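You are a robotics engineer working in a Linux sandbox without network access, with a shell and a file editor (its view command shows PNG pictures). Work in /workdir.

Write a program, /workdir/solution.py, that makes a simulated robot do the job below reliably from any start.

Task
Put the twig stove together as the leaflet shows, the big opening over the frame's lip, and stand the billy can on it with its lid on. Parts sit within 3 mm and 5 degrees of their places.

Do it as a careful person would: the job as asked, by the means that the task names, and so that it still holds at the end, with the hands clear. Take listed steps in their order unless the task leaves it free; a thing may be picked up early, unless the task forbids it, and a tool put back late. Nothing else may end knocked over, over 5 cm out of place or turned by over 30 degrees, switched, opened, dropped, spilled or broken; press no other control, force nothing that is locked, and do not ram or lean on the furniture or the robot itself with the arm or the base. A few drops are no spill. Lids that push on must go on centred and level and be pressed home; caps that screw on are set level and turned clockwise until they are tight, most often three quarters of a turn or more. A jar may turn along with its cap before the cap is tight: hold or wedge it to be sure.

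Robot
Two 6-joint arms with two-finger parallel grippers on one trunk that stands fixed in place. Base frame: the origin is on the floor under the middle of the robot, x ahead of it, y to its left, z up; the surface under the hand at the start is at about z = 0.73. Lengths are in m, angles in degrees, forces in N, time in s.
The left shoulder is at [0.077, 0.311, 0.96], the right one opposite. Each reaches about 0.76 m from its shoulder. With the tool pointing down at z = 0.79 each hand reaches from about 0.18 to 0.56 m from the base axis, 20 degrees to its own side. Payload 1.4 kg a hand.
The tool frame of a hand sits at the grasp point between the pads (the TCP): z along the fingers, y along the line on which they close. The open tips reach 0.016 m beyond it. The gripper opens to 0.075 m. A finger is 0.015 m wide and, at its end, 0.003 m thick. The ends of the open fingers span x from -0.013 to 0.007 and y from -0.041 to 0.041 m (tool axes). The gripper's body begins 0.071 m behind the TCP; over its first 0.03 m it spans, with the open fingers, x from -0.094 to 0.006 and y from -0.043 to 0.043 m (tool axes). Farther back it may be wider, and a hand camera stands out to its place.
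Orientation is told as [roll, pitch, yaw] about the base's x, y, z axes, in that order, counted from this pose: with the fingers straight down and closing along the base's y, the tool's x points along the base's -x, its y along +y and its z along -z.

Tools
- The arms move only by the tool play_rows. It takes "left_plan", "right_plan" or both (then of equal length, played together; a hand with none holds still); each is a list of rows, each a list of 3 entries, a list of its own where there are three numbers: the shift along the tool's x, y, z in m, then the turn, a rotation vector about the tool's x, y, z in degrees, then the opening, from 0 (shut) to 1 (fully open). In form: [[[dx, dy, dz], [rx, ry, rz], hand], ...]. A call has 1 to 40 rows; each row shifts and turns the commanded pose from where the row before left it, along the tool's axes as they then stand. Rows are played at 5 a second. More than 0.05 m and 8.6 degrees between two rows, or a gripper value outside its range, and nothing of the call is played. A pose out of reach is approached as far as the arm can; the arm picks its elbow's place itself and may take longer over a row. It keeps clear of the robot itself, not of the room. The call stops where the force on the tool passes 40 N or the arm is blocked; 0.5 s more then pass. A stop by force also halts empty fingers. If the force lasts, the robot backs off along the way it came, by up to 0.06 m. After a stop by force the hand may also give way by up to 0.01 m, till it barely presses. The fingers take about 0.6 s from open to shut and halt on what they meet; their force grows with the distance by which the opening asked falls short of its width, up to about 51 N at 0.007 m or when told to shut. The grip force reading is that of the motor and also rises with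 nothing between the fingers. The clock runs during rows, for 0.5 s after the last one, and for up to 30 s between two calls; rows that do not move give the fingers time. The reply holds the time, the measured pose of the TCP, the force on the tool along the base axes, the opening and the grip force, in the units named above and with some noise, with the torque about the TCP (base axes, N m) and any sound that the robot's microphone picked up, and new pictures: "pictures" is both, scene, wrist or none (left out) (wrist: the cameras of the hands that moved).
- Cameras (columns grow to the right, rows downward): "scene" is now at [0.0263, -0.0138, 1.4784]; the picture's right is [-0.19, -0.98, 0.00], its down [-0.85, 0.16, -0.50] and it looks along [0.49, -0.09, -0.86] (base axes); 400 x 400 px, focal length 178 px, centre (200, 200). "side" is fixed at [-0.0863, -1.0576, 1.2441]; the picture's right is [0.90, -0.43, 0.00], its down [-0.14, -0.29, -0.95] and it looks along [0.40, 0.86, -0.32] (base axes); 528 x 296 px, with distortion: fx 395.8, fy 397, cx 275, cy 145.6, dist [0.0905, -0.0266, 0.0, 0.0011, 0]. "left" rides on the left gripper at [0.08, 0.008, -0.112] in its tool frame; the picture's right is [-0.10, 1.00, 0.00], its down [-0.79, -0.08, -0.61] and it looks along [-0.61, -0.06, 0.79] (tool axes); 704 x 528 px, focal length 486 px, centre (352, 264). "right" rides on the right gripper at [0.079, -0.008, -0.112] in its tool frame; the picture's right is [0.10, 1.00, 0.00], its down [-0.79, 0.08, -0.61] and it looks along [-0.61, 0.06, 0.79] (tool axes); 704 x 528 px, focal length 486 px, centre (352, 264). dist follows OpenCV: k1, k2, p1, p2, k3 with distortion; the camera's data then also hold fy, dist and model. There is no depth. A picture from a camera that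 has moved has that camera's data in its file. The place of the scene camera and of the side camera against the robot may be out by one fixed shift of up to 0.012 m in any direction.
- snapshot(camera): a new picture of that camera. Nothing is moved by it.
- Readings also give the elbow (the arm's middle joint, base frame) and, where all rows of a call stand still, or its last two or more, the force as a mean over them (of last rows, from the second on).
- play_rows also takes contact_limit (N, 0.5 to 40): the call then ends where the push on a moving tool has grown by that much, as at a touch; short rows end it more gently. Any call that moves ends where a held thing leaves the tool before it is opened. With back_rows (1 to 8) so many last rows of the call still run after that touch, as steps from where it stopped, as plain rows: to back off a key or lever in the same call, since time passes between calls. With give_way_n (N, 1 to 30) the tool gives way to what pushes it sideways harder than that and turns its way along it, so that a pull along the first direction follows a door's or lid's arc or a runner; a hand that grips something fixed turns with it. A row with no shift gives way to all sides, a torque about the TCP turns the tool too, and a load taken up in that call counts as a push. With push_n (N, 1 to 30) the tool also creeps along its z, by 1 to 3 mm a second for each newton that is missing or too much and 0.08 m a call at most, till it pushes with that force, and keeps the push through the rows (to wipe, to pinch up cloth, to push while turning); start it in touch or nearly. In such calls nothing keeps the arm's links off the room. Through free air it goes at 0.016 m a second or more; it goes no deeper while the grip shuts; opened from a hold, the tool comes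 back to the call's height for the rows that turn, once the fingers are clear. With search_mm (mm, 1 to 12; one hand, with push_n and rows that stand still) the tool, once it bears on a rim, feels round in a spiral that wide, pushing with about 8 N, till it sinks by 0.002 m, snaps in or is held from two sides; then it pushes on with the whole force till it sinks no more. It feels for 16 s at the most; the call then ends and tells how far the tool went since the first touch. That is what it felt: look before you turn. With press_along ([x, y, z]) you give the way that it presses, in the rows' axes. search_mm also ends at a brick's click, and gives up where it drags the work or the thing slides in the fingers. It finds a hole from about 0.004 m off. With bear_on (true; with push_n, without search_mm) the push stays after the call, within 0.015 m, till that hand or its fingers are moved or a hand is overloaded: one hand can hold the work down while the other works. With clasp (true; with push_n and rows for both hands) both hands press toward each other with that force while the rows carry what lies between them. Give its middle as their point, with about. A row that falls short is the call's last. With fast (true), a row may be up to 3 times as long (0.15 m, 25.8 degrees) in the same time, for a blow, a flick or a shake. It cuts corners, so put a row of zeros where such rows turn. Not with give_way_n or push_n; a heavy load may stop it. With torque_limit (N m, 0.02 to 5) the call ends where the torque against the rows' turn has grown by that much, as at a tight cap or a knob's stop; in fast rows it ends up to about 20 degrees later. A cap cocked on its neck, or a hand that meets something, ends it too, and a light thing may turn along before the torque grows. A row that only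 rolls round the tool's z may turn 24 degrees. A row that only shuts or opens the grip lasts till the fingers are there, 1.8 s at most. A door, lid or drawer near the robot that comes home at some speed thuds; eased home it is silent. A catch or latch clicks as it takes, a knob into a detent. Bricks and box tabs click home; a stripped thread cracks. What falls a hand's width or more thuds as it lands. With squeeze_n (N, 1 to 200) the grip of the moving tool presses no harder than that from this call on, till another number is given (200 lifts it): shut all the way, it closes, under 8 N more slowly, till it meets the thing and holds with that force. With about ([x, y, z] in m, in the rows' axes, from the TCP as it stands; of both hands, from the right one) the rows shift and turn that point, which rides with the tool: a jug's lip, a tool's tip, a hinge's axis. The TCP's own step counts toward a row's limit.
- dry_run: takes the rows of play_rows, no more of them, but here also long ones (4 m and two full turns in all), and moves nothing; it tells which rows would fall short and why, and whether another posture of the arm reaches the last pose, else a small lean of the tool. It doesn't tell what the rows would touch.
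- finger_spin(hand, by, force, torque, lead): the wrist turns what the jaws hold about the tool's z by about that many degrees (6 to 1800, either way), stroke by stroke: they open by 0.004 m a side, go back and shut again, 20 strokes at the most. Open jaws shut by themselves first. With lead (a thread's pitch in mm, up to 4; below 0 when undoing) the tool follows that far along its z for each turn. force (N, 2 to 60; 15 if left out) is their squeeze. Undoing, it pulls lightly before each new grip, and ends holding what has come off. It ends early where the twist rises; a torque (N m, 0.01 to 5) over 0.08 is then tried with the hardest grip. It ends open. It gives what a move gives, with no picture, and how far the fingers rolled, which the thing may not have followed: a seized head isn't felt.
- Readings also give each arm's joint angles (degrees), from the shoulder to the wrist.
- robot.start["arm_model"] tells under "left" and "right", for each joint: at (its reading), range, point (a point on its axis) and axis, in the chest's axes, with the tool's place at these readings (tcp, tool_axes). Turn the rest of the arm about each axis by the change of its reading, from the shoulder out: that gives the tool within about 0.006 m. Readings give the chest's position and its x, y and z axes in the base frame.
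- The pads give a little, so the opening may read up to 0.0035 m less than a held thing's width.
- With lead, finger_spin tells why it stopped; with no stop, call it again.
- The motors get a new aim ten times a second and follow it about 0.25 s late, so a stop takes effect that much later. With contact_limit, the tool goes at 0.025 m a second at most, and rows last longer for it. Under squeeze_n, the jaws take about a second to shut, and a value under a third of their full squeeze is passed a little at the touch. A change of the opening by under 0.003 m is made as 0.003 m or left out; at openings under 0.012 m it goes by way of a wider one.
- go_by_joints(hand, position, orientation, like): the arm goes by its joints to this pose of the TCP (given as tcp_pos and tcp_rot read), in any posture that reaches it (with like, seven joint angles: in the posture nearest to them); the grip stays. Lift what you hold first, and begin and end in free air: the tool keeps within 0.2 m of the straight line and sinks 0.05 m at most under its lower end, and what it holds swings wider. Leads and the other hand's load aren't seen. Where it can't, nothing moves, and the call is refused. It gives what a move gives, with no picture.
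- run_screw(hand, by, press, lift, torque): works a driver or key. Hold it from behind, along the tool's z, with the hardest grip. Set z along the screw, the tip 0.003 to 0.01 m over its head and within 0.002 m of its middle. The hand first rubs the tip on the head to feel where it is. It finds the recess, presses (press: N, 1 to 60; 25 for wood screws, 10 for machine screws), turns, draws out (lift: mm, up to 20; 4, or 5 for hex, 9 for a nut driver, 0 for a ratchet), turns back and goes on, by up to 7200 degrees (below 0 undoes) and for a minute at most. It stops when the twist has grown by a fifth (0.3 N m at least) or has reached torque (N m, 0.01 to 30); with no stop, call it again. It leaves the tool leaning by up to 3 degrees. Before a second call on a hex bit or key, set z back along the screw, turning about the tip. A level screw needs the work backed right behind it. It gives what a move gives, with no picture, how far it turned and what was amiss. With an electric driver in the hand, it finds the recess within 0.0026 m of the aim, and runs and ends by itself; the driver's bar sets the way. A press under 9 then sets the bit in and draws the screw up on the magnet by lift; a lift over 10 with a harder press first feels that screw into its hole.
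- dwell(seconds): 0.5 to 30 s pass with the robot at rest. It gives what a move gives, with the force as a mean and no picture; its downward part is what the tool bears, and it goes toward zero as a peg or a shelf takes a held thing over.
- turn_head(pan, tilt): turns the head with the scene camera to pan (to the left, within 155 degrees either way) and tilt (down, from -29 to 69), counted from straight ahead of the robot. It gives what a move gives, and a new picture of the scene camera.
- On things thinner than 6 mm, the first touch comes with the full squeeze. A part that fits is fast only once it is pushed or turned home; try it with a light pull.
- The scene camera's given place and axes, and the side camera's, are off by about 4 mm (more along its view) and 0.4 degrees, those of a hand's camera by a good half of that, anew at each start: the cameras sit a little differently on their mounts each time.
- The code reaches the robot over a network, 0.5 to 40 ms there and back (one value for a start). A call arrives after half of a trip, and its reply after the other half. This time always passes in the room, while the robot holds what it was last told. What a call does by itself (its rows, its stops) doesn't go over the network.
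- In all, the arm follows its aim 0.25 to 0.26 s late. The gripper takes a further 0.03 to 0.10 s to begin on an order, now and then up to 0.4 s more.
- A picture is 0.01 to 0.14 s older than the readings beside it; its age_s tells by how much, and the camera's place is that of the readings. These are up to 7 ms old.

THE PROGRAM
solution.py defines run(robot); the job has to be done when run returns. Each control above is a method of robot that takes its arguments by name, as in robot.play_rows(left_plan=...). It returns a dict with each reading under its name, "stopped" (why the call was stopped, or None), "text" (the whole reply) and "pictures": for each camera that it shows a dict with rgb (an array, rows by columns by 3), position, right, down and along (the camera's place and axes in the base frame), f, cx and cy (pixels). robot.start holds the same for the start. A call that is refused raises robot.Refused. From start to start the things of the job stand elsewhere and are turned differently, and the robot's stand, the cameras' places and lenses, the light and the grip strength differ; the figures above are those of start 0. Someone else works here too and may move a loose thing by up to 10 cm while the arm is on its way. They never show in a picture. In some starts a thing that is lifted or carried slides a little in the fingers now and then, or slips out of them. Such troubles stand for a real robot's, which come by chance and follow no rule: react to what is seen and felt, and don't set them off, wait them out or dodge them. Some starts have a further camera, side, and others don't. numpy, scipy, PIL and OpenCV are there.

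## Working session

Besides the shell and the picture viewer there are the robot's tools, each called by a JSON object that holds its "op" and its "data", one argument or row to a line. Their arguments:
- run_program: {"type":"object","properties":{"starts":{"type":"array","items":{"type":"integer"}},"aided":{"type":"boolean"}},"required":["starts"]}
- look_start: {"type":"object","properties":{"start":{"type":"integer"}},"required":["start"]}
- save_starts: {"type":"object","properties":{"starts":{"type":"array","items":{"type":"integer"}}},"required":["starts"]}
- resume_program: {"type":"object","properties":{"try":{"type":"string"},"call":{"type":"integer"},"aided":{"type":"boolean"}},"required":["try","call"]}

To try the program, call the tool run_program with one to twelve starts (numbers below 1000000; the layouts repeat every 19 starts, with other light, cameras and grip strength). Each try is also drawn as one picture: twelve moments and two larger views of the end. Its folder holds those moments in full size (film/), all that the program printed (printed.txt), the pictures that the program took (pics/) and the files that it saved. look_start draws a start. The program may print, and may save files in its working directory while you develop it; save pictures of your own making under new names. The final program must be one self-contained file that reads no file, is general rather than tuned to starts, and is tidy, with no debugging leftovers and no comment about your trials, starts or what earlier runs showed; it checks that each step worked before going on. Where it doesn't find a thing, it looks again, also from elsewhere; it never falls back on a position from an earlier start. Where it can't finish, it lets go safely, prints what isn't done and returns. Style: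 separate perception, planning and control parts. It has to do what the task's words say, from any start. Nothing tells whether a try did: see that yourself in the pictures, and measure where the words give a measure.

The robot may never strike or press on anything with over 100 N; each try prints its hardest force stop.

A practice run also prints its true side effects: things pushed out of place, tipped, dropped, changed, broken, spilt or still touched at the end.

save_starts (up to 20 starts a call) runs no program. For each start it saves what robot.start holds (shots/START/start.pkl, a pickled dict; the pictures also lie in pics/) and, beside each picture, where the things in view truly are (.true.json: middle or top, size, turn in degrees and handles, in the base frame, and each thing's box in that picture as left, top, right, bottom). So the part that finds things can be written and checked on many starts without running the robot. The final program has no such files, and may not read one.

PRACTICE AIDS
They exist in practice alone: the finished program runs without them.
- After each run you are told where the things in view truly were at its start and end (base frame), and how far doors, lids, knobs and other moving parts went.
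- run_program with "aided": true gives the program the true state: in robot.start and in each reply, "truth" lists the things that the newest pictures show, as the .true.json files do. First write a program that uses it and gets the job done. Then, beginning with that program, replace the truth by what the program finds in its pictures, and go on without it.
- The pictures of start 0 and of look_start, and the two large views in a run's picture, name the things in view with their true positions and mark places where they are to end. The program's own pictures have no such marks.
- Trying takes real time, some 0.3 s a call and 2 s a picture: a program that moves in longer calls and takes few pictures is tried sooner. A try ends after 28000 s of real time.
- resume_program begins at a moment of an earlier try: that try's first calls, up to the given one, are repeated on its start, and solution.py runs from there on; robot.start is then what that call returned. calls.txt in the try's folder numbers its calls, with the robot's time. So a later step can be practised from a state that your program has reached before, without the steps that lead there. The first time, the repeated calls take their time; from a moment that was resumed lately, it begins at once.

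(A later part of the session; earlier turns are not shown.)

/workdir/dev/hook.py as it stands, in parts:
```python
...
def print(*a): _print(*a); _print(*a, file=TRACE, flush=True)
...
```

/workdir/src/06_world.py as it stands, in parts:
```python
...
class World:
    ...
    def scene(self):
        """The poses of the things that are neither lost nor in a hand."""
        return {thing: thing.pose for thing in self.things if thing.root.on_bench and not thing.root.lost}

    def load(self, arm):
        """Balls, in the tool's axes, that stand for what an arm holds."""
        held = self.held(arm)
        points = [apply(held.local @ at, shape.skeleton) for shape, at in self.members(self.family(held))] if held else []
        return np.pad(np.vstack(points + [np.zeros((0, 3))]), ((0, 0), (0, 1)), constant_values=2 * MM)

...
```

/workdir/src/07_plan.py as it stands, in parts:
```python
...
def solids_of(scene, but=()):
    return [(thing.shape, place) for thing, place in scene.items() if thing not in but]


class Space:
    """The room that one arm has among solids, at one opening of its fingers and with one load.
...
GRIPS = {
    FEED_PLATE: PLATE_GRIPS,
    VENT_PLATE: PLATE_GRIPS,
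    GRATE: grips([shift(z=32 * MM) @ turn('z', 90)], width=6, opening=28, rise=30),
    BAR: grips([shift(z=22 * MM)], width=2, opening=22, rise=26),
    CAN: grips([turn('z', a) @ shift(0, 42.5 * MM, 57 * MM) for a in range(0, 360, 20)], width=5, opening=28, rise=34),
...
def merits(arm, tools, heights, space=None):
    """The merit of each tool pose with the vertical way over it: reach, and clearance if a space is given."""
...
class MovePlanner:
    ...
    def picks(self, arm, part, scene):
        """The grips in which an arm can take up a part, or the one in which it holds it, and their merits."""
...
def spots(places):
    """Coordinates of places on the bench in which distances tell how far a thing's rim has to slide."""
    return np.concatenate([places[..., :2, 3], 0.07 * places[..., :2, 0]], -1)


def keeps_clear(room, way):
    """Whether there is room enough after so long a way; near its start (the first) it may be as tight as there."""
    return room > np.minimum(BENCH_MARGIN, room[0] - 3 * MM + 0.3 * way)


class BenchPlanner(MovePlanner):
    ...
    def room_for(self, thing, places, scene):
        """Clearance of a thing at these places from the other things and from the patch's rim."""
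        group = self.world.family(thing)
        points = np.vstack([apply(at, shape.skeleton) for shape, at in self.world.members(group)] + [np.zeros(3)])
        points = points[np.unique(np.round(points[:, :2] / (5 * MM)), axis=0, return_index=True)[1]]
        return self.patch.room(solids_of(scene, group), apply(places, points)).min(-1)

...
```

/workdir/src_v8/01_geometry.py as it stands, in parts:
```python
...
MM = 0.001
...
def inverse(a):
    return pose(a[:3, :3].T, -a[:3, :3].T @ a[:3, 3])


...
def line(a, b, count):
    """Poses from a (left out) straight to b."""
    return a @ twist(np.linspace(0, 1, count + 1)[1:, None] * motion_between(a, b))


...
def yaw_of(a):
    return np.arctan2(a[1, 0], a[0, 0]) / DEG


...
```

```bash
cd /workdir; sed -n 371,722p src/09*
```

```text
    def place(self, arm, part, step, seat):
        """Puts a held part in its seat and lets go."""
        base = step.base
        way_down = self.pilot.hover(arm, base.pose @ seat @ inverse(part.local), step.fitting.depth + HOVER, 0.0)
        self.scout.watch(self.world.other(arm), part, base, way_down)
        self.height_seen(part, base, seat)
        self.enter(arm, part, step, seat)
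        self.seat(arm, part, step, seat)
        self.world.attach(part, base, spread((1.2, 1.2, 2), 1.2))
        self.let_go(arm, part)
        self.world.bed(part, base, seat, step.fitting.play)
        self.scout.expect(self.world.arms, [base, part])

    def release(self, arm, place=None):
        """Lowers what a hand holds, where it is or over a place on the bench, till it rests; then lets go."""
        part = self.world.held(arm)
        try:
            self.drives[arm].sink(upright(part.pose) if place is None else place, part, -6 * MM, 8 * MM, 8 * MM)
        finally:
            self.world.put(part, None, upright(part.pose), PUT_DOWN)
            self.scout.missed.append(part)
            self.let_go(arm, part)

    def set_down(self, arm, part, place):
        """Stands a held part on the bench."""
        self.pilot.hover(arm, place @ inverse(part.local), HOVER, 0.0)
        self.release(arm, place)

    def slide(self, stroke):
        """Slides a thing to another place on the bench. A part that serves as its handle has play to take up."""
        arm, thing = stroke.arm, stroke.thing
        travel = (stroke.goal @ inverse(thing.pose) @ stroke.handle.pose - stroke.handle.pose)[:2, 3]
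        beyond = HANDLE_PLAY * (stroke.handle is not thing) * travel / (np.linalg.norm(travel) + MM)
        way = line(thing.pose, stroke.goal, 4) @ inverse(thing.pose) @ stroke.handle.pose @ stroke.grip
        self.pilot.make_way(arm, arm.solve(way)[0])
        self.grasp(arm, stroke.handle, stroke.grip)
        self.world.attach(thing, arm.tool, spread(1.5, 2))
        try:
            self.drives[arm].drag(shift(*beyond) @ stroke.goal, thing)
        finally:
            self.world.put(thing, None, upright(thing.pose), PUT_DOWN)
            self.scout.missed.append(thing)
            self.let_go(arm, stroke.handle)

    def take_up(self, part, rescue):
        """Takes up a fallen sheet. To pinch its edges, the fingertips go down till they meet what it lies on."""
        arm, options, drive = rescue.arm, rescue.options, self.drives[rescue.arm]
        self.approach(arm, part, backed_off(rescue.grip, options.rise), options.opening)
        self.scout.missed.append(part)
        by_edges = abs(rescue.held[1, 1]) < 0.7
        there = drive.arrive(part.pose @ backed_off(rescue.grip, 5 * MM * by_edges))
        if there and by_edges:
            drive.sink(part.pose @ rescue.grip, arm.tool, -5 * MM, 4 * MM, 7 * MM)
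        if not (there and drive.shut(options.widths)):
            drive.back_out(options.opening)
            raise Failure(f'the fingers did not get round the {part.name}')
        self.world.put(part, arm.tool, inverse(rescue.held), spread(2, 2))
        part.grip = rescue.held
        drive.rise(RESCUE_LIFT)

    def hand_over(self, arm, part, handover):
        """Offers a held sheet in mid air, and has the other hand look at it and take it."""
        taker, options = self.world.other(arm), GRIPS[part.shape]
        self.pilot.travel(arm, handover.posture, 0.0)
        self.scout.relocate(part)
        start, drive = backed_off(part.pose @ handover.grip, 40 * MM), self.drives[taker]
        joints, slack = taker.solve(start)
        if slack < 0 or not self.pilot.try_route(taker, joints, 0.4):
            raise Failure(f'the {taker.side} hand cannot get to the {part.name}')
        drive.settle(start, taker.tool, 1.5 * MM)
        if not (drive.arrive(part.pose @ handover.grip) and drive.shut(options.widths)):
            drive.back_out(0.4)
            raise Failure(f'the {taker.side} hand did not get hold of the {part.name}')
        self.world.pinch(taker, part, handover.grip)
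        self.scout.missed.append(part)
        self.drives[arm].back_out(self.drives[arm].width / FULL_OPENING + 0.3)


# ======================================================================================================
# The job: the leaflet's steps in order
# ======================================================================================================

PLACE_TOLERANCE, TURN_TOLERANCE = 3 * MM, 4.5 * DEG
NUDGED = spread(1, 0.5)
PATIENCE = 48                                            # rounds that seat nothing more


def attempt(action, *arguments):
    try:
        action(*arguments)
    except Failure as failure:
        print(f'Setback: {failure}.')


class Builder:
    """Decides what the job needs next, and has it done."""

    def __init__(self, robot):
        self.kit, random = Kit(), np.random.default_rng(0)
        arms = [Arm(side, reading(robot.start, side), robot.start['pictures'][side]) for side in (LEFT, RIGHT)]
        self.world = World(arms, self.kit.things)
        self.pilot = Pilot(robot, self.world, random)
        self.scout = Scout(robot, self.world, self.pilot, random)
        self.fitter = Fitter(self.world, self.pilot, self.scout)
        self.seats, self.rejections = {}, Counter()
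        self.planner, self.inspected = None, False

    def open_steps(self):
        """What is left of each step."""
        steps = [step._replace(parts=[part for part in step.parts if part not in self.seats],
                               seats=[seat for seat in step.seats
                                      if not any(seat is self.seats.get(part) for part in step.parts)])
                 for step in self.kit.steps]
        return [step for step in steps if step.parts]

    def seat_of(self, part):
        """The seat that a part sits in, if any.

        To allow for the cameras' errors it asks for more than the task does, until a part has failed three times.
        """
        step, lenient = self.kit.step_of(part), self.rejections[part] >= 3
        wanted = step.fitting.leeway + (1.1 if part in self.seats else 0.6) * MM
        for seat in step.seats * (part.parent is step.base):
            error = seat_error(part, step.base, seat)
            offset, angle = np.linalg.norm(error.reshape(2, 3), axis=1)
            snug = offset < wanted and angle < 2 * SQUARE
            if offset < PLACE_TOLERANCE and angle < TURN_TOLERANCE and (snug or lenient):
                return seat
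        return None

    def judge(self, part):
        """Notes whether a part is seated, and tells so."""
        self.seats[part] = self.seat_of(part)
        if self.seats[part] is None:
            del self.seats[part]
            self.rejections[part] += 1
        return part in self.seats

    def examine(self, part):
        """Judges a part that has been set on its base; before it fails, it is looked at from other sides."""
        eyes = []
        while len(eyes) < 2 and self.seat_of(part) is None:
            self.world.loosen(part, NUDGED)
            self.scout.view_whole(part, eyes).check([part.parent, part])
        return self.judge(part)

    def check_bars(self):
        """Whether the bars, which easily tip in their notches, still sit well. The can may hide them."""
        kit = self.kit
        for bar in [bar for bar in kit.bars if bar in self.seats]:
            if not self.scout.measure(bar, kit.frame, self.seats[bar], IN_NOTCHES.play) and kit.can not in kit.stacked():
                self.scout.missed.append(bar)
            self.judge(bar)
        return all(bar in self.seats and bar not in self.scout.missed for bar in kit.bars)

    def likely_places(self, thing):
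        """Where to look first for a missed thing, as (parent, pose): where it was, and a seat or its slot near there."""
        places = [(step.base, seat) for step in self.kit.steps if thing in step.parts for seat in step.seats]
        places += [(thing.holder, thing.home)] * bool(thing.holder)
        near = [(parent, local) for parent, local in places
                if np.linalg.norm((parent.pose @ local - thing.pose)[:2, 3]) < 25 * MM]
        return near if thing.lost else [(thing.parent, thing.local), *near]

    def recover(self):
        """Finds again what has slipped out of a hand or has been missed."""
        for drive in self.pilot.drives.values():
            part = drive.dropped
            if part:
                self.world.lose(part, part.pose)
                self.scout.missed.insert(0, part)
                self.fitter.let_go(drive.arm, part)
        while self.scout.missed:
            thing = min(self.scout.missed, key=lambda thing: thing.root is not thing)
            self.scout.relocate(thing, self.likely_places(thing))
            if thing in self.seats or any(thing in step.parts and thing.parent is step.base for step in self.kit.steps):
                self.judge(thing)

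    def needed_stroke(self, steps):
        """The shift of a thing on the bench that the arms need to reach what is left, if they need one.

        While the frame is without plates it is easily moved, so then its site has to suit all steps well.
        """
        planner, kit, scene = self.planner, self.kit, self.world.scene()
        early = len(self.world.family(kit.frame)) <= 2 and not any(part.in_hand for part in steps[0].parts)
        if planner.rehearse(steps if early else steps[:1], scene) >= (GOOD if early else USABLE):
            return None

        def ease(imagined):
            return min((planner.ease(plate, imagined) for plate in self.world.family(kit.rack)[1:]), default=AMPLE)

        stroke = planner.better_place(kit.rack, ease, scene) if ease(scene) < GOOD else None
        if stroke:
            return stroke
        movable = [thing for thing in (kit.rest, kit.lid, kit.can, kit.grate) if thing.on_bench]
        for ahead in (steps, steps[:1]):
            now = planner.rehearse(ahead, scene)
            if now >= GOOD:
                return None
            merit, stroke = SitePlanner(planner, kit.frame, ahead, scene).plan(scene, movable)
            if max(merit, now) > USABLE:
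                return stroke if merit > now + STROKE_COST else None
        return None

    def pass_on(self, arm, steps):
        """Gives a held sheet to the other hand, if possible in a grip that suits one of these steps."""
        part = self.world.held(arm)
        handover = RescuePlanner(self.planner, self.pilot.random).handover(arm, part, steps, self.world.scene())
        if handover is None:
            self.scout.missed.append(part)
            raise Failure(f'the {part.name} cannot be passed to the other hand')
        self.fitter.hand_over(arm, part, handover)

    def put_back(self, arm, instead=()):
        """Returns what a hand holds to its holder, or to the bench.

        If its grip does not allow that, the other hand takes it; for one of the steps in instead, if it can.
        """
        part, scene = self.world.held(arm), self.world.scene()
        if part.holder:
            step = Step([part], part.holder, [part.home], IN_RACK if part.holder is self.kit.rack else IN_REST)
            move = self.planner.moves(step, scene)[0]
            if move.merit > 0:
                return self.fitter.place(arm, part, step, move.seat)
            return self.pass_on(arm, [*instead, step])
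        merit, place = self.planner.free_place(arm, part, inverse(part.local), scene)
        if merit < 0:
            raise Failure(f'there is no room to put the {part.name} down')
        return self.fitter.set_down(arm, part, place)

    def take_off(self, part):
        """Takes a part off what it is on, in a grip that need not suit its seat."""
        scene, picks = self.world.scene(), []
        for arm in self.world.arms:
            tools, merit = self.planner.picks(arm, part, scene)
            for k in np.argsort(-merit)[:3]:
                putting = AMPLE if part.holder else self.planner.free_place(arm, part, tools[k], scene)[0]
                picks.append((min(merit[k], putting), arm, tools[k]))
        merit, arm, grip = max(picks, key=lambda pick: pick[0], default=(-1, None, None))
        if merit < 0:
            raise Failure(f'no arm can take the {part.name} off')
        self.seats.pop(part, None)
        self.fitter.pick(arm, part, grip)

    def fetch(self, move):
        """Takes up a part. Before the can goes on the bars, and once it is off them, they are checked."""
        can = self.kit.can
        from_bars = move.part is can and can in self.kit.stacked()
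        if move.part is not can or from_bars or self.check_bars():
            self.fitter.pick(move.arm, move.part, move.grip)
        if from_bars:
            self.check_bars()

    def work_on(self, steps):
        """Does the next thing that the first of the open steps needs."""
        step, scene = steps[0], self.world.scene()
        for arm in self.world.arms:
            if self.world.held(arm) not in [None, *step.parts]:
                return self.put_back(arm)
        for part in reversed(self.kit.stacked()):
            if self.kit.rank(part) > self.kit.rank(step.parts[0]):
                return self.take_off(part)
        for arm in self.world.arms:
            part = self.world.held(arm)
            if part and part.shape.sheet and self.planner.moves(step._replace(parts=[part]), scene)[0].merit < 0:
                return (self.pass_on if self.planner.needs_both_hands(part, step, scene) else self.put_back)(arm, [step])
        for part in step.parts:
            if part.fallen and not any(other.in_hand for other in step.parts):
                rescue = RescuePlanner(self.planner, self.pilot.random).rescue(part, scene)
                if rescue.merit > 0:
                    return self.fitter.take_up(part, rescue)
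        step = step._replace(parts=[part for part in step.parts if not part.fallen])
        if not step.parts:
            self.scout.missed += steps[0].parts
            raise Failure('no hand can take up what has fallen')
        stroke = self.needed_stroke([step, *steps[1:]])
        if stroke:
            return self.fitter.slide(stroke)
        move = max(self.planner.moves(step, scene), key=lambda move: (
            move.part not in scene, move.merit > 0, move.part.parent is step.base, (step.base.pose @ move.seat)[:2, 3].sum()))
        if move.merit < GOOD and move.part.on_bench:
            stroke = self.planner.better_place(move.part, lambda imagined: self.planner.moves(step, imagined)[0].merit,
                                               scene, np.arange(-150, 151, 30) if move.part.shape.symmetry else [0])
            if stroke:
                return self.fitter.slide(stroke)
        if move.merit < 0 and move.part.in_hand:
            return self.put_back(next(arm for arm in self.world.arms if self.world.held(arm)))
        if move.merit < 0 and move.part.holder and self.planner.needs_both_hands(move.part, step, scene):
            return self.take_off(move.part)
        if move.merit < 0:
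            self.scout.missed += [step.base.root, move.part.root, move.part]
            raise Failure(f'no arm can take the {move.part.name} to its place')
        if not move.part.in_hand:
            return self.fetch(move)
        self.inspected = False
        self.fitter.place(move.arm, move.part, step, move.seat)
        if not self.examine(move.part):
            raise Failure(f'the {move.part.name} is not seated')

    def inspect(self):
        """Looks over the bars and what stands on them, with the hands off."""
        kit, parts = self.kit, [part for part in (self.kit.can, self.kit.lid) if part in self.seats]
        for arm in self.world.arms:
            self.scout.watch(arm, kit.can, kit.frame)
        for part in parts:
            self.world.loosen(part, NUDGED)
        for _ in range(2):
            self.scout.expect(self.world.arms, [kit.frame, *parts])
        if kit.lid not in parts:
            self.scout.check_turn(kit.can, [])
        for part in parts:
            self.examine(part)
        self.check_bars()
        self.inspected = True

    def advance(self):
        """Does the next thing that the job needs."""
        if self.planner is None:
            self.scout.survey()
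            self.planner = BenchPlanner(self.world, self.pilot.patch)
        self.recover()
        if self.kit.can in self.seats and not self.inspected and not any(thing.in_hand for thing in self.kit.things):
            self.inspect()
        elif self.open_steps():
            self.work_on(self.open_steps())

    def build(self):
        """Works till the stove has passed its inspection, or till many rounds have seated nothing more."""
        most_seated, idle_rounds = 0, 0
        while (self.open_steps() or not self.inspected) and idle_rounds < PATIENCE:
            attempt(self.advance)
            idle_rounds = 0 if len(self.seats) > most_seated else idle_rounds + 1
            most_seated = max(most_seated, len(self.seats))

    def leave(self):
        """Empties the hands, takes them clear and tells what is not done."""
        for way, arm in itertools.product([self.put_back] * 3 + [self.fitter.release], self.world.arms):
            if self.world.held(arm):
                attempt(way, arm)
        for arm in self.world.arms:
            attempt(self.pilot.park, arm)
        missing = [part.name for step in self.open_steps() for part in step.parts]
        if missing:
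            print('Not done; not in place:', ', '.join(missing) + '.')
        else:
            print('The stove is built.' if self.inspected else 'The stove is built, but its last check is not done.')


def run(robot):
    builder = Builder(robot)
    builder.build()
    builder.leave()
```

```bash
cd /workdir/dev; cat ed.py; cat t12.py; cat s.sh; cat st.py; ls ../runs | tail -30
```

```text
def sub(f,a,b):
    f='/workdir/'+f
    import glob
    f=glob.glob(f+'*')[0] if not f.endswith('.py') else f
    s=open(f).read(); assert s.count(a)==1,(f,a,s.count(a)); open(f,'w').write(s.replace(a,b))
def between(f,a,b,new):
    import glob
    f='/workdir/'+f
    f=glob.glob(f+'*')[0] if not f.endswith('.py') else f
    s=open(f).read(); assert s.count(a)==1,(f,a,s.count(a)); i=s.index(a); j=s.index(b,i+1) if b else len(s); open(f,'w').write(s[:i]+new+s[j:])
from st import *
B,r=state(sys.argv[1],int(sys.argv[2]));W,K,P=B.world,B.kit,B.planner;scene=W.scene()
for t in K.things[:6]: print(t.name,t.pose[:2,3],'%.0f'%yaw_of(t.pose))
step=B.open_steps()[0];print([p.name for p in step.parts]);part=step.parts[0]
print('move',P.moves(step,scene)[0].merit,'any turn',P.moves(step,scene,True)[0].merit)
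for arm in W.arms:
    tools,m=P.picks(arm,part,scene);print(arm.side,len(tools),m.max(initial=-1))
    T=GRIPS[part.shape].tools;print('  any grip',P.move(arm,part,(T,np.full(len(T),16.)),step,0,scene).merit)
    pl=K.frame.pose@step.seats[0]@T;mm=merits(arm,pl,[0,.02,.04]);print('  placing',[(int(k//18*20),int(GRIPS[part.shape].tilts[k]),int(mm[k])) for k in np.flatnonzero(mm>2)][:40])
turns=np.arange(-150,151,30)
places=P.places_around(part,scene[part],0.2,40*MM,turns,scene);print(len(places),'places')
vals=np.array([P.moves(step,P.imagined(part,p,scene))[0].merit for p in places]);print('good',(vals>2).sum(),'strokes',[(round(v),bool(P.stroke(part,p,scene))) for p,v in zip(places,vals) if v>2][:60])
#!/bin/sh
# short log
grep -E "^Setb|^Try|^Not|^Could|^The|!!|TRUE move|^ *[0-9]+  (pick|place|slide|take_up|after|hand_over|handed|nudge|SEATED|relocate|put_back|take_off|inspect|measure|leave|find|end)|^ *[0-9]+   = err|Traceback|Error|width|found|likeliest" /workdir/runs/$1/trace.txt | cut -c1-${2:-150} | awk '/= err/{l=$0;next} {if(l)print l; l=""; print}'
"""state(run,n): a Builder as it stood at picture n"""
from rb import *
import kin
class RB: start=ST
def state(run,n):
    L,M=mont.load(run);R={r['n']:r for r in L if 'n' in r};r=R[n];B=Builder(RB);K=B.kit;W=B.world
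    for a,q,e,tool,o in zip(W.arms,r['joints'],r['errors'],r['tools'],r['openings']):
        a.errors=e;a.read=q-a.error_at(q);a.correct(0);a.tool.local=inverse(a.pose)@tool;a.opening=o
    first=next(x for x in R.values() if not any(l for _,_,l in x['poses']))
    for t,(_,p,_) in zip(K.things[:6],first['poses']): t.home=p
    B.pilot.patch=Patch([apply(p,t.shape.skeleton)[:,:2] for t,(_,p,_) in zip(K.things[:6],first['poses'])]);B.planner=BenchPlanner(W,B.pilot.patch)
    P={t:p for t,(_,p,_) in zip(K.things,r['poses'])}
    for t in K.things:
        t.lost=False;t.parent,t.local=None,P[t]
    for t in K.things[1:]:
        if t in(K.rack,K.rest): continue
        s=K.step_of(t);c=[(s.base,q) for q in s.seats]+[(t.holder,t.home)]*bool(t.holder)
        for par,q in c:
            if np.linalg.norm((P[par]@q-P[t])[:3,3])<.005:
                t.parent,t.local=par,inverse(P[par])@P[t]
                if par is s.base: B.seats[t]=q
        for a in W.arms:
            if t.parent is None and a.opening==0 and t.shape.distance(apply(inverse(P[t])@a.tool.pose,np.array([[0,0,PAD_MIDDLE]])))[0]<.004: t.parent,t.local=a.tool,inverse(a.tool.pose)@P[t]
    W.covariance*=0.01
    return B,r
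033_start65
033_start66
033_start67
033_start68
033_start70
033_start72
033_start73
033_start91
033_start92
034_start120
034_start121
034_start62
034_start66
034_start67
034_start91
035_start130
035_start131
035_start132
035_start133
035_start134
035_start135
035_start136
035_start137
035_start138
035_start139
035_start140
035_start62
036_start109
037_start109
038_start110
```

```bash
cd /workdir/dev; cat hook.py; cat hook2.py; cat cfg.json; (export OMP_NUM_THREADS=1; timeout 500 python3 t12.py 035_start130 108)
```

```text
# ---- development hook (not part of the final program) ----
import pickle, time, traceback
np.set_printoptions(suppress=True, precision=1, linewidth=200)
LOG = []; T0 = time.time(); DEPTH = [0]; TRUTH = [None]; MOVES = []; NPIC = [0]
TRACE = open('trace.txt', 'w'); _print = print
def say(*a): _print('%4.0f' % (time.time() - T0), ' ' * DEPTH[0], *a, file=TRACE, flush=True)
def print(*a): _print(*a); _print(*a, file=TRACE, flush=True)
def tilt_of(a): return np.arccos(np.clip(a[2, 2], -1, 1)) / DEG
def show(x):
    if isinstance(x, Thing): return x.name
    if isinstance(x, Arm): return x.side
    if isinstance(x, Stroke): return f'{x.thing.name} by {x.arm.side}/{x.handle.name} m{x.merit:.0f} d{(x.goal - x.thing.pose)[:2, 3] / MM} r{yaw_of(inverse(x.thing.pose) @ x.goal):.0f}'
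    if isinstance(x, float): return '%.1f' % (x * 1000)
    if isinstance(x, np.ndarray) and x.shape == (4, 4): return 'tilt%.0f' % (180 - tilt_of(x)) if x[2, 2] < 0 else 'at%s' % (x[:3, 3] / MM).round()
    return ''
def traced(cls, name, after=None):
    f = getattr(cls, name)
    def g(self, *a, **k):
        say(name, *[show(x) for x in a]); DEPTH[0] += 1
        try:
            r = f(self, *a, **k)
            if after: after(self, r, *a)
            return r
        finally: DEPTH[0] -= 1
    setattr(cls, name, g)
def true_err(part, base, seat):
    names = {'frame': 'stove frame', 'grate': 'fire grate', 'lid': 'billy lid'}; off = {'frame': (0, -18, 50), 'billy can': (20.5, 0, 34), 'grate': (0, 0, 18.8), 'lid': (0, 0, 15), 'pot bar': (0, 0, 9)}
    def tp(t):
        c = [x for x in TRUTH[0] or [] if x['name'] == names.get(t.name, t.name)]
        if not c: return None
        x = min(c, key=lambda x: np.linalg.norm(x['centre'] - apply(t.pose, np.array(off.get(t.name, (0, 0, 50))) * MM)))
        return shift(*x['centre']) @ turn('z', x['yaw']) @ shift(*(-MM * np.array(off.get(t.name, (0, 0, 50))))), x['tilt']
    p, b = tp(part), tp(base)
    if p is None or b is None: return ''
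    l = inverse(b[0] @ seat) @ p[0]; return f'TRUE {l[:3, 3] / MM} yaw {(yaw_of(l) + 90) % 180 - 90:.0f} tilt {p[1]}'
def err(self, r, arm, part, base, seat, *a):
    e = seat_error(part, base, seat); say('= err', e[:3] / MM, e[3:] / DEG, true_err(part, base, seat), [x['tilt'] for x in TRUTH[0] or [] if x['name'] == 'pot bar'] if part.shape.rounds else '')
traced(Scout, 'find'); traced(Pilot, 'hover'); traced(Scout, 'relocate'); traced(Builder, 'put_back'); traced(Builder, 'take_off'); traced(Builder, 'leave')
traced(Builder, 'inspect', lambda s, r: [err(s, r, None, p, s.kit.step_of(p).base, q) for p, q in list(s.seats.items())])
_b = World.bed
def b(self, part, base, seat, play):
    r = _b(self, part, base, seat, play); say('bed', r, seat_error(part, base, seat)[:3] / MM); return r
World.bed = b
_sf = Drive.set_fingers
def sf(self, o):
    _sf(self, o)
    if not o: say('width %.1f' % (self.width / MM))
Drive.set_fingers = sf
for n in ('pick', 'slide', 'grasp'): traced(Fitter, n)
traced(Fitter, 'place', lambda s, r, arm, part, step, seat: err(s, r, arm, part, step.base, seat))
traced(Fitter, 'align'); traced(Fitter, 'seat')
_hs = Fitter.height_seen
def hs(self, part, base, seat):
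    r = _hs(self, part, base, seat); err(self, r, None, part, base, seat); return r
Fitter.height_seen = hs
_si = Sighting.__init__
def si(self, world, arm, picture):
    _si(self, world, arm, picture); NPIC[0] += 1
    self.rec = dict(n=NPIC[0], side=arm.side, openings=[a.opening for a in world.arms], pic={**picture, 'rgb': cv2.imencode('.jpg', picture['rgb'], [1, 93])[1]}, opening=arm.opening, mount=arm.mount, fits=[], truth=TRUTH[0], t=time.time() - T0); LOG.append(self.rec); keep(self)
def keep(self):
    w = self.world
    self.rec.update(cam=self.arm.camera.pose, poses=[(t.name, t.pose, t.root.lost) for t in w.things], joints=[a.joints for a in w.arms], errors=[a.errors for a in w.arms], tools=[a.tool.pose for a in w.arms])
Sighting.__init__ = si
_m = Photo.match; LAST = []
def m(self, members, guesses, cov, blocked):
    r = _m(self, members, guesses, cov, blocked); LAST.append(r); return r
Photo.match = m
def spied(name):
    f = getattr(Sighting, name)
    def g(self, x):
        LAST.clear(); t = x[0] if isinstance(x, list) else x; was = self._in_camera(t); r = f(self, x); keep(self)
        if LAST:
            d = motion_between(was, self._in_camera(t))
            self.rec['fits'].append(f"{t.name.split()[-1]}{'*' if isinstance(x, list) and len(x) > 1 else ''}:" + '/'.join('%.2f' % q.share for q in LAST) + f"n{LAST[0].count}" + (f' d{np.linalg.norm(d[:3]) / MM:.1f},{np.linalg.norm(d[3:]) / DEG:.1f}' if name != 'mark_turn' and r is not None and (r > 0 or name == 'search_hand') else f' ({r and round(float(r), 1)})'))
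            if name != 'follow': say('#%d' % self.rec['n'], self.arm.side[0], name, self.rec['fits'][-1])
        return r
    setattr(Sighting, name, g)
for n in ('follow', 'search', 'mark_turn', 'search_hand'): spied(n)
_c = Sighting.check
def c(self, focus):
    r = _c(self, focus); say('#%d' % self.rec['n'], self.arm.side[0], ' | '.join(self.rec['fits'])); return r
Sighting.check = c
_s = Drive.settle
def s(self, goal, body, tol, tries=6):
    n = len(MOVES); r = _s(self, goal, body, tol, tries)
    if len(MOVES) > n: say('settle', len(MOVES) - n, 'moves -> %.1f' % (r / MM))
    return r
Drive.settle = s
_d = Drive.sink
def d(self, seat, body, low, stride, push):
    out = []; g = self.glide
    def gl(goal, b, touching=False): g(goal, b, touching); out.append('%.1f,%.1f,%.1f/%.1f' % (*((inverse(seat) @ b.pose)[:3, 3] / MM), (b.pose[2, 3] - goal[2, 3]) / MM))
    self.glide = gl; was = (inverse(seat) @ body.pose)[:3, 3] / MM
    try: return _d(self, seat, body, low, stride, push)
    finally: del self.glide; say('sink from', was, 'to %.0f:' % (low / MM), *out)
Drive.sink = d
_t = Drive._trim
def t_(self, wanted):
    _t(self, wanted)
    if not self.bias.any(): say('!! rebase', (wanted - self.arm.joints) / DEG)
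Drive._trim = t_
_dr = Drive.drag
def dr(self, goal, body):
    _dr(self, goal, body); m = motion_between(goal, body.pose); say('dragged', m[:3] / MM, m[3:] / DEG)
Drive.drag = dr
_f = Drive.follow
def f(self, path, pace, touching=False):
    b = dict(side=self.arm.side, q0=self.arm.read, c0=backward(self.arm.side, self.command)[0], aim=path[-1] - self.arm.error_at(path[-1]), n=len(path), touching=touching, lag=self.bias, held=bool(self.world.held(self.arm)))
    _f(self, path, pace, touching); MOVES.append(dict(b, q1=self.arm.read, c1=backward(self.arm.side, self.command)[0], pic=NPIC[0], reply=REPLY[0]))
Drive.follow = f
REPLY = [None]
class Spy:
    def __init__(self, robot): self.r = robot; self.start = robot.start; self.Refused = robot.Refused
    def __getattr__(self, n):
        def g(**k):
            r = getattr(self.r, n)(**k)
            if r.get('truth'):
                old = {x['name']: x['centre'] for x in TRUTH[0] or []}; TRUTH[0] = r['truth']
                for x in r['truth']:
                    if x['name'] in ('stove frame', 'plate holder', 'bar rest') and x['name'] in old and np.linalg.norm(np.subtract(old[x['name']], x['centre'])) > .0025: say('TRUE move of', x['name'], np.subtract(x['centre'], old[x['name']]) / MM, x['yaw'])
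            if n == 'play_rows': REPLY[0] = {a: b for a, b in r.items() if a not in ('pictures', 'truth', 'text')}
            if n == 'turn_head': LOG.append(dict(head=r['pictures']['scene']))
            if r.get('stopped'): say('TEXT', r['text'][:600].replace('\n', ' / '))
            if r.get('stopped') or 'sound' in r.get('text', '') or 'heard' in r.get('text', ''): say('!!', r.get('stopped'), [l for l in r['text'].split('\n') if 'sound' in l or 'heard' in l])
            return r
        return g
_run = run
def run(robot):
    try: _run(Spy(robot))
    except StopIteration: pass
    except Exception: print(traceback.format_exc()[-900:])
    finally: say('end'); pickle.dump((LOG, MOVES), open('log.pkl', 'wb'))

_adv = Builder.advance
def adv(self):
    try: _adv(self)
    finally: pickle.dump((LOG, MOVES), open('log.pkl', 'wb'))
Builder.advance = adv
traced(Scout, 'find_fallen', lambda s, r, part, *a: say('found', show(part.pose @ part.shape.middle), 'slope %.0f' % (np.arccos(abs(part.pose[2, 1])) / DEG), show(part.parent), true_sheets(part)))
def true_sheets(part): return [(x['centre'], x['tilt']) for x in TRUTH[0] or [] if x['name'] == part.name]
_tu = Fitter.take_up
def tu(self, part, r):
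    say('take_up', part.name, r.arm.side, 'm%.0f' % r.merit, 'grip', r.grip[:3, 3] / MM, r.grip[:3, 2], 'tool z', (part.pose @ r.grip)[:3, 2], 'open %.0f' % (r.options.opening * 75)); DEPTH[0] += 1
    try: _tu(self, part, r)
    finally: DEPTH[0] -= 1; say('after take_up: width %.1f' % (self.drives[r.arm].width / MM), true_sheets(part))
Fitter.take_up = tu
traced(Fitter, 'hand_over', lambda s, r, arm, part, h: say('handed', h.grip[:3, 3] / MM, h.grip[:3, 2]))
_lk = FallenSheet.likeliest
def lk(self, *a):
    r = _lk(self, *a); say('likeliest %.0f' % r[0]); return r
FallenSheet.likeliest = lk
_ar = Drive.arrive
def ar(self, goal):
    r = _ar(self, goal); say('arrive', r, motion_between(goal, self.arm.tool.pose)[:3] / MM); return r
Drive.arrive = ar
def ms(self, r, part, base, seat, play):
    say('measured', r); err(self, r, None, part, base, seat)
traced(Scout, 'measure', ms)

# ---- drop tests: a sheet is let fall on purpose; the state can be saved and taken up again ----
import json, os, re
CFG = json.load(open('/workdir/dev/cfg.json'))
START = int(re.search(r'start(\d+)', os.getcwd()).group(1))
CALLS = [0]; PICKED = []; ARMED = [None]; BUILDER = [None]
def dump_state(B, name='state.pkl'):
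    W, K = B.world, B.kit; bodies = list(W.index)
    seat_id = lambda p, q: next(k for k, s in enumerate(K.step_of(p).seats) if s is q)
    pickle.dump(dict(cov=W.covariance, calls=CALLS[0],
        arms=[dict(read=a.read, errors=a.errors, opening=a.opening, mount=a.mount, tool=a.tool.local, camera=a.camera.local, lens=a.lens,
                   drive={k: v for k, v in vars(B.pilot.drives[a]).items() if k in ('command', 'aim', 'bias', 'width')}) for a in W.arms],
        things=[(None if t.parent is None else bodies.index(t.parent), t.local, t.lost, t.home) for t in K.things],
        seats={K.things.index(p): seat_id(p, q) for p, q in B.seats.items()}, patch=PATCH[0]), open(name, 'wb'))
    say('STATE saved at call', CALLS[0])
def load_state(B, path):
    S = pickle.load(open(path, 'rb')); W, K = B.world, B.kit; bodies = list(W.index)
    W.covariance[:] = S['cov']
    for a, s in zip(W.arms, S['arms']):
        a.read, a.errors, a.opening, a.mount, a.tool.local, a.camera.local, a.lens = (s[k] for k in ('read', 'errors', 'opening', 'mount', 'tool', 'camera', 'lens'))
        a.correct(0); vars(B.pilot.drives[a]).update(s['drive'])
    for t, (p, local, lost, home) in zip(K.things, S['things']):
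        t.parent, t.local, t.lost, t.home = None if p is None else bodies[p], local, lost, home; t.grip = inverse(local)
    for p, k in S['seats'].items(): B.seats[K.things[p]] = K.step_of(K.things[p]).seats[k]
    B.pilot.patch = Patch(*S['patch']); B.planner = BenchPlanner(W, B.pilot.patch)
PATCH = [None]; _pi = Patch.__init__
def pi(self, *a): PATCH[0] = a; _pi(self, *a)
Patch.__init__ = pi
_ga = Spy.__getattr__
def ga(self, n):
    g = _ga(self, n)
    def h(**k): CALLS[0] += 1; return g(**k)
    return h
Spy.__getattr__ = ga
_bi = Builder.__init__
def bi(self, robot):
    BUILDER[0] = self
    if CFG.get('resume'):
        start = robot.start; robot.start = pickle.load(open('/workdir/shots/0/start.pkl', 'rb')); _bi(self, robot); robot.start = start
        load_state(self, CFG['resume'][str(START)])
    else: _bi(self, robot)
Builder.__init__ = bi
_pk = Fitter.pick
def pk(self, arm, part, grip):
    _pk(self, arm, part, grip)
    if part.shape.sheet and part not in PICKED:
        PICKED.append(part); plan = CFG.get('drops', {}).get(str(START))
        if plan and plan[0] == len(PICKED) - 1 and not CFG.get('resume'): ARMED[0] = (arm, plan[1])
Fitter.pick = pk
_pl = Drive._play
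def pl(self, rows):
    if ARMED[0] and ARMED[0][0] is self.arm and len(rows) > 8:
        k = ARMED[0][1]; ARMED[0] = None; side = self.arm.side; say('DROP at row', k)
        plan = [[r[:3].tolist(), (r[3:] / DEG).tolist(), 0.0 if i < k else 0.13] for i, r in enumerate(rows[:k + 2])]
        self.robot.play_rows(**{side + '_plan': plan})
        reply = self.robot.play_rows(**{side + '_plan': [[[0, 0, 0], [0, 0, 0], 0.0]] * 3})
        for r in rows[k + 2:][::-1]: self.command = self.command @ inverse(twist(r))
        self.world.take_reading(self.arm, reading(reply, side)); self.width = reply[side + '_grip_width']; self.aim = self.arm.joints
        dump_state(BUILDER[0])
        if CFG.get('look'): look_round(BUILDER[0], self)
        raise Failure('dropped on purpose')
    try: _pl(self, rows)
    except Failure:
        if self.dropped and not os.path.exists('state.pkl'): dump_state(BUILDER[0])
        raise
Drive._play = pl
def look_round(B, drive):
    part = drive.dropped; middle = (part.pose + part.holder.pose @ part.home) / 2
    B.world.put(part, None, upright(part.pose), UNKNOWN_PLACE); part.lost = True
    B.fitter.let_go(drive.arm, part)
    disc = Shape(); disc.circle((0, 0, 0), 130); disc.circle((0, 0, 30), 60)
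    area = Thing('area', disc, None); area.local = on_bench(*middle[:2, 3], 0); eyes = []
    for _ in range(5):
        B.scout.view_whole(area, eyes).check([]); LOG[-1]['area'] = area.local; LOG[-1]['part'] = B.kit.things.index(part)
    B.scout._overview()
    say('TRUTH', [(x['name'], x['centre'], x['yaw'], x['tilt']) for x in TRUTH[0] if ('plate' in x['name'] or 'bar' in x['name'])])
    raise StopIteration
_jd = Builder.judge; FELL = []
def jd(self, part):
    r = _jd(self, part)
    if r and CFG.get('stop') and part in FELL: say('SEATED', part.name); raise StopIteration
    return r
Builder.judge = jd
_rc = Builder.recover
def rc(self):
    FELL.extend(d.dropped for d in self.pilot.drives.values() if d.dropped); _rc(self)
Builder.recover = rc
if CFG.get('far'): EDGE_GRIPS[BAR] = [edge_grips([shift(x * MM, 0, 12 * MM) for x in (-52, 52)], width=24)]
{"resume": {"100": "/workdir/runs/022_start100/state.pkl", "101": "/workdir/runs/022_start101/state.pkl", "102": "/workdir/runs/022_start102/state.pkl", "103": "/workdir/runs/022_start103/state.pkl", "104": "/workdir/runs/022_start104/state.pkl", "105": "/workdir/runs/022_start105/state.pkl", "106": "/workdir/runs/022_start106/state.pkl", "107": "/workdir/runs/022_start107/state.pkl", "109": "/workdir/runs/022_start109/state.pkl", "110": "/workdir/runs/022_start110/state.pkl", "111": "/workdir/runs/022_start111/state.pkl"}, "stop": 1}frame [ 0.5076 -0.015 ] 102
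lid [ 0.5149 -0.2068] -0
billy can [ 0.7339 -0.139 ] -134
plate holder [0.5118 0.2924] -81
bar rest [0.4276 0.1201] 80
grate [ 0.5083 -0.015 ] 102
['billy can']
move -87.08921632935791 any turn 9.728
left 0 -1.0
  any grip 16.0
  placing [(0, 28, 8), (0, 36, 16), (0, 43, 16), (0, 50, 16), (0, 56, 16), (20, 28, 9), (20, 36, 16), (20, 43, 16), (20, 50, 16), (20, 56, 16), (40, 28, 3), (40, 36, 16), (40, 43, 16), (40, 50, 16), (40, 56, 16), (60, 36, 13), (60, 43, 16), (60, 50, 16), (60, 56, 16), (80, 43, 9), (80, 50, 16), (80, 56, 16), (180, 50, 14), (180, 56, 16), (200, 36, 7), (200, 43, 16), (200, 50, 16), (200, 56, 16), (220, 36, 16), (220, 43, 16), (220, 50, 16), (220, 56, 16), (240, 28, 8), (240, 36, 16), (240, 43, 16), (240, 50, 16), (240, 56, 16), (260, 28, 9), (260, 36, 16), (260, 43, 16)]
right 10 9.728
  any grip 16.0
  placing [(0, 36, 6), (0, 43, 11), (0, 50, 16), (0, 56, 16), (40, 36, 3), (40, 43, 8), (40, 50, 12), (40, 56, 15), (60, 28, 13), (60, 36, 16), (60, 43, 16), (60, 50, 16), (60, 56, 16), (80, 28, 16), (80, 36, 16), (80, 43, 16), (80, 50, 16), (80, 56, 16), (100, 28, 15), (100, 36, 16), (100, 43, 16), (100, 50, 16), (100, 56, 16), (120, 28, 6), (120, 36, 16), (120, 43, 16), (120, 50, 16), (120, 56, 16), (140, 36, 10), (140, 43, 16), (140, 50, 16), (140, 56, 16), (160, 50, 12), (160, 56, 16), (240, 50, 8), (240, 56, 16), (260, 36, 8), (260, 43, 16), (260, 50, 16), (260, 56, 16)]
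49 places
good 26 strokes [(14, False), (13, False), (12, False), (10, False), (12, False), (12, False), (11, False), (10, False), (10, False), (11, False), (11, False), (11, False), (10, False), (11, False), (10, False), (11, False), (10, False), (10, False), (8, False), (3, False), (11, False), (3, False), (10, False), (10, False), (10, False), (10, False)]
```

```bash
cd /workdir/dev; cat >> t12.py <<'E'
for p,v in zip(places,vals):
    if v>2:
        path=np.vstack([[scene[part]],line(scene[part],p,10)]);way=np.linalg.norm(spots(path)-spots(path[0]),axis=1);room=P.room_for(part,path,scene)
        arm=W.arms[1];tools,m=P.picks(arm,part,scene);sp=Space(P.patch,arm,solids_of(scene,[part]),GRIPS[part.shape].opening)
        print(p[:2,3],'%.0f'%yaw_of(inverse(scene[part])@p),'clear',keeps_clear(room+2*MM,way).all(),(room/MM).round().astype(int),'reach',merits(arm,path[:,None]@tools,[0]).min(0).max().round(),merits(arm,path[:,None]@tools,[0],sp).min(0).max().round())
E
(export OMP_NUM_THREADS=1; timeout 500 python3 t12.py 035_start130 108 | tail -28); ./s.sh 035_start130 | sed -n '/no arm/,$p' | head -40
```

```text
49 places
good 26 strokes [(14, False), (13, False), (12, False), (10, False), (12, False), (12, False), (11, False), (10, False), (10, False), (11, False), (11, False), (11, False), (10, False), (11, False), (10, False), (11, False), (10, False), (10, False), (8, False), (3, False), (11, False), (3, False), (10, False), (10, False), (10, False), (10, False)]
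[ 0.6139 -0.139 ] -150 clear True [-43 -37 -29 -22 -15  -7   0   7  15  20  28] reach -115.0 -115.0
[ 0.6139 -0.139 ] -90 clear True [-43 -36 -29 -21 -15  -7   0   7  15  21  12] reach 1.0 -25.0
[ 0.6139 -0.139 ] -60 clear True [-43 -35 -29 -21 -15  -7  -1   7  16  22  28] reach 16.0 -27.0
[ 0.6139 -0.139 ] 150 clear False [-43 -36 -42 -49 -52 -49 -39 -24  -6  21  30] reach -113.0 -113.0
[ 0.6539 -0.099 ] -150 clear True [-43 -36 -27 -19 -12  -3   5  12  21  28  31] reach -150.0 -150.0
[ 0.6539 -0.099 ] -120 clear True [-43 -36 -28 -20 -10  -4   5  13   7   6  16] reach -105.0 -105.0
[ 0.6539 -0.099 ] -60 clear True [-43 -35 -28 -19 -12  -3   4  13  22  29  17] reach 13.0 -22.0
[ 0.6539 -0.099 ] -30 clear True [-43 -34 -27 -19 -12  -4   5  13  20  29  31] reach 16.0 0.0
[ 0.6539 -0.099 ] 150 clear False [-43 -35 -40 -47 -49 -45 -34 -20  -4  14  26] reach -143.0 -143.0
[ 0.6939 -0.099 ] -150 clear True [-43 -39 -32 -27 -22 -15 -10  -5   2   7  12] reach -174.0 -174.0
[ 0.6939 -0.099 ] -120 clear True [-43 -39 -33 -27 -20 -16  -9  -4   2   8  13] reach -128.0 -128.0
[ 0.6939 -0.099 ] -90 clear True [-43 -38 -32 -26 -22 -15 -10  -4   2   7  12] reach -58.0 -58.0
[ 0.6939 -0.099 ] -60 clear True [-43 -37 -33 -26 -21 -15 -10  -4   3   7  12] reach 2.0 -16.0
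[ 0.6539 -0.059 ] -120 clear True [-43 -33 -21 -10   3  12  14  -4   4  13   7] reach -120.0 -120.0
[ 0.6939 -0.059 ] -150 clear True [-43 -36 -26 -17 -10   0   6  11  14  18  20] reach -187.0 -187.0
[ 0.6939 -0.059 ] -120 clear True [-43 -36 -27 -18  -9  -1   6  10  14  17  19] reach -142.0 -142.0
[ 0.6939 -0.059 ] -90 clear True [-43 -35 -26 -17 -10  -1   6  10  13  15  21] reach -75.0 -75.0
[ 0.6939 -0.019 ] -150 clear True [-43 -33 -20  -9  -2   2   6   7   9  13  15] reach -200.0 -200.0
[ 0.6939 -0.019 ] -120 clear True [-43 -33 -21 -10  -2   3   4   8   9  12  14] reach -158.0 -158.0
[ 0.6939 -0.019 ] -90 clear True [-43 -32 -20  -9  -2   3   5   7   9  12  16] reach -92.0 -92.0
[0.6539 0.021 ] -120 clear True [-43 -27  -9   6  13   4  -2   6  16  12   8] reach -153.0 -153.0
[0.6539 0.021 ] 150 clear False [-43 -26 -21 -18 -11   2  10   5   0   3   8] reach -160.0 -160.0
[0.6939 0.021 ] -150 clear True [-43 -30 -14  -6  -2   0   3   3   5   9  10] reach -215.0 -215.0
[0.6939 0.021 ] -120 clear True [-43 -30 -15  -6  -3   0   1   4   5   8   9] reach -174.0 -174.0
[0.6939 0.021 ] -90 clear True [-43 -29 -15  -6  -3   0   2   3   5   8  11] reach -111.0 -111.0
[0.6939 0.021 ] -60 clear True [-43 -28 -16  -6  -3   0   1   4   5   8  10] reach -35.0 -35.0
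Setback: no arm can take the billy can to its place.
1591  relocate frame 
1604  relocate billy can 
Setback: no arm can take the billy can to its place.
1627  relocate frame 
1633  relocate billy can 
Setback: no arm can take the billy can to its place.
1652  relocate frame 
1658  relocate billy can 
Setback: no arm can take the billy can to its place.
1682  relocate frame 
1688  relocate billy can 
1699  slide billy can by right/billy can m3 d[-80.   0.] r-30
1709    !! rebase [-0.  -0.9  2.2 -0.7  0.1  0.1]
1716    width 6.5
1724  relocate billy can 
1743  measure pot bar frame at[  0. -24. 104.] 
1757   = err [-0.8  0.2 -0.1] [-0.1 -0.1 -0. ] TRUE [-1.   0.1  0. ] yaw 0 tilt 0 
1757  measure pot bar frame at[  0.  24. 104.] 
1767   = err [-1.5 -0.3  0.3] [-1.4 -0.   0.1] TRUE [-0.8 -0.2  0. ] yaw 0 tilt 0 
1767  pick right billy can tilt56
1779    width 6.2
1783  place right billy can  at[  0.   0. 128.]
1834   = err [ 0.1 -0.3  0.2] [ 0.3  0.3 -1.6] TRUE [0.1 0.7 0. ] yaw 0 tilt 0 [0, 1]
1834  inspect
1887   = err [-0.1  0.6  0.4] [-0.1  0.  -0.4] TRUE [0.1 0.7 0. ] yaw 0 tilt 0 [0, 1]
1887  pick right lid tilt36
1899    width 18.4
1902  place right lid  at[ 0.  0. 61.]
1946   = err [-0.4  1.1 -0.7] [ 0.1  0.2 -0. ] TRUE [-1.1  1.1  0. ] yaw 89 tilt 0 [1, 0]
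1946  inspect
1990   = err [-0.4  1.1 -0.2] [-0.4  0.1  0. ] TRUE [0.5 1.5 0. ] yaw 29 tilt 0 [1, 0]
1990  leave
The stove is built.
1997  end
```

```bash
cd /workdir/dev; ./s.sh 035_start130 | grep -n -E "can|Setb" | head -20; cat > t13.py <<'E'
from st import *
L,M=mont.load(sys.argv[1])
last=None
for r in L:
    if 'n' in r and r['truth']:
        c=[x for x in r['truth'] if x['name']=='billy can']
        if c and (last is None or np.linalg.norm(np.subtract(c[0]['centre'],last))>.003): last=c[0]['centre'];print(r['n'],last,c[0]['yaw'])
print([(x['name'],x['centre'],x.get('size')) for x in next(r for r in L if 'n' in r and r['truth'])['truth']])
E
python3 t13.py 035_start130; ls ../runs/035_start130
```

```text
3:  37  find billy can 
19: 473  relocate billy can 
36:Setback: the fingers did not get round the vent plate.
43:Setback: the left arm was stopped (stopped in row 2 (left hand): the held thing left the tool; the commanded pose is now the measured one).
65:Setback: no arm can take the billy can to its place.
67:1604  relocate billy can 
68:Setback: no arm can take the billy can to its place.
70:1633  relocate billy can 
71:Setback: no arm can take the billy can to its place.
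73:1658  relocate billy can 
74:Setback: no arm can take the billy can to its place.
76:1688  relocate billy can 
77:1699  slide billy can by right/billy can m3 d[-80.   0.] r-30
80:1724  relocate billy can 
85:1767  pick right billy can tilt56
87:1783  place right billy can  at[  0.   0. 128.]
1 [0.671, -0.091, 0.764] -136.0
15 [0.713, -0.172, 0.764] -138.0
122 [0.619, -0.155, 0.764] -178.0
131 [0.606, -0.156, 0.773] 175.0
132 [0.504, -0.005, 0.919] 97.0
134 [0.501, -0.006, 0.901] 101.0
136 [0.504, -0.006, 0.893] 100.0
[('stove frame', [0.648, 0.09, 0.78], [0.124, 0.16, 0.1]), ('fire grate', [0.478, -0.074, 0.749], [0.098, 0.098, 0.038]), ('feed plate', [0.446, 0.271, 0.786], [0.099, 0.002, 0.1]), ('vent plate', [0.495, 0.277, 0.786], [0.099, 0.002, 0.1]), ('vent plate', [0.545, 0.283, 0.786], [0.099, 0.002, 0.1]), ('vent plate', [0.595, 0.289, 0.786], [0.099, 0.002, 0.1]), ('pot bar', [0.414, 0.115, 0.747], [0.128, 0.002, 0.03]), ('pot bar', [0.455, 0.106, 0.747], [0.128, 0.002, 0.03]), ('billy can', [0.671, -0.091, 0.764], [0.129, 0.088, 0.068]), ('billy lid', [0.509, -0.219, 0.745], [0.09, 0.09, 0.03]), ('bar rest', [0.434, 0.11, 0.738], [0.08, 0.07, 0.016]), ('plate holder', [0.522, 0.28, 0.741], [0.125, 0.19, 0.022]), ('stove leaflet', [0.875, 0.168, 0.863], [0.42, 0.193, 0.265]), ('drier end', [0.642, 0.492, 0.828], [0.018, 0.096, 0.184])]
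calls.txt
film
film.png
log.pkl
pics
printed.txt
solution.py
trace.txt
```

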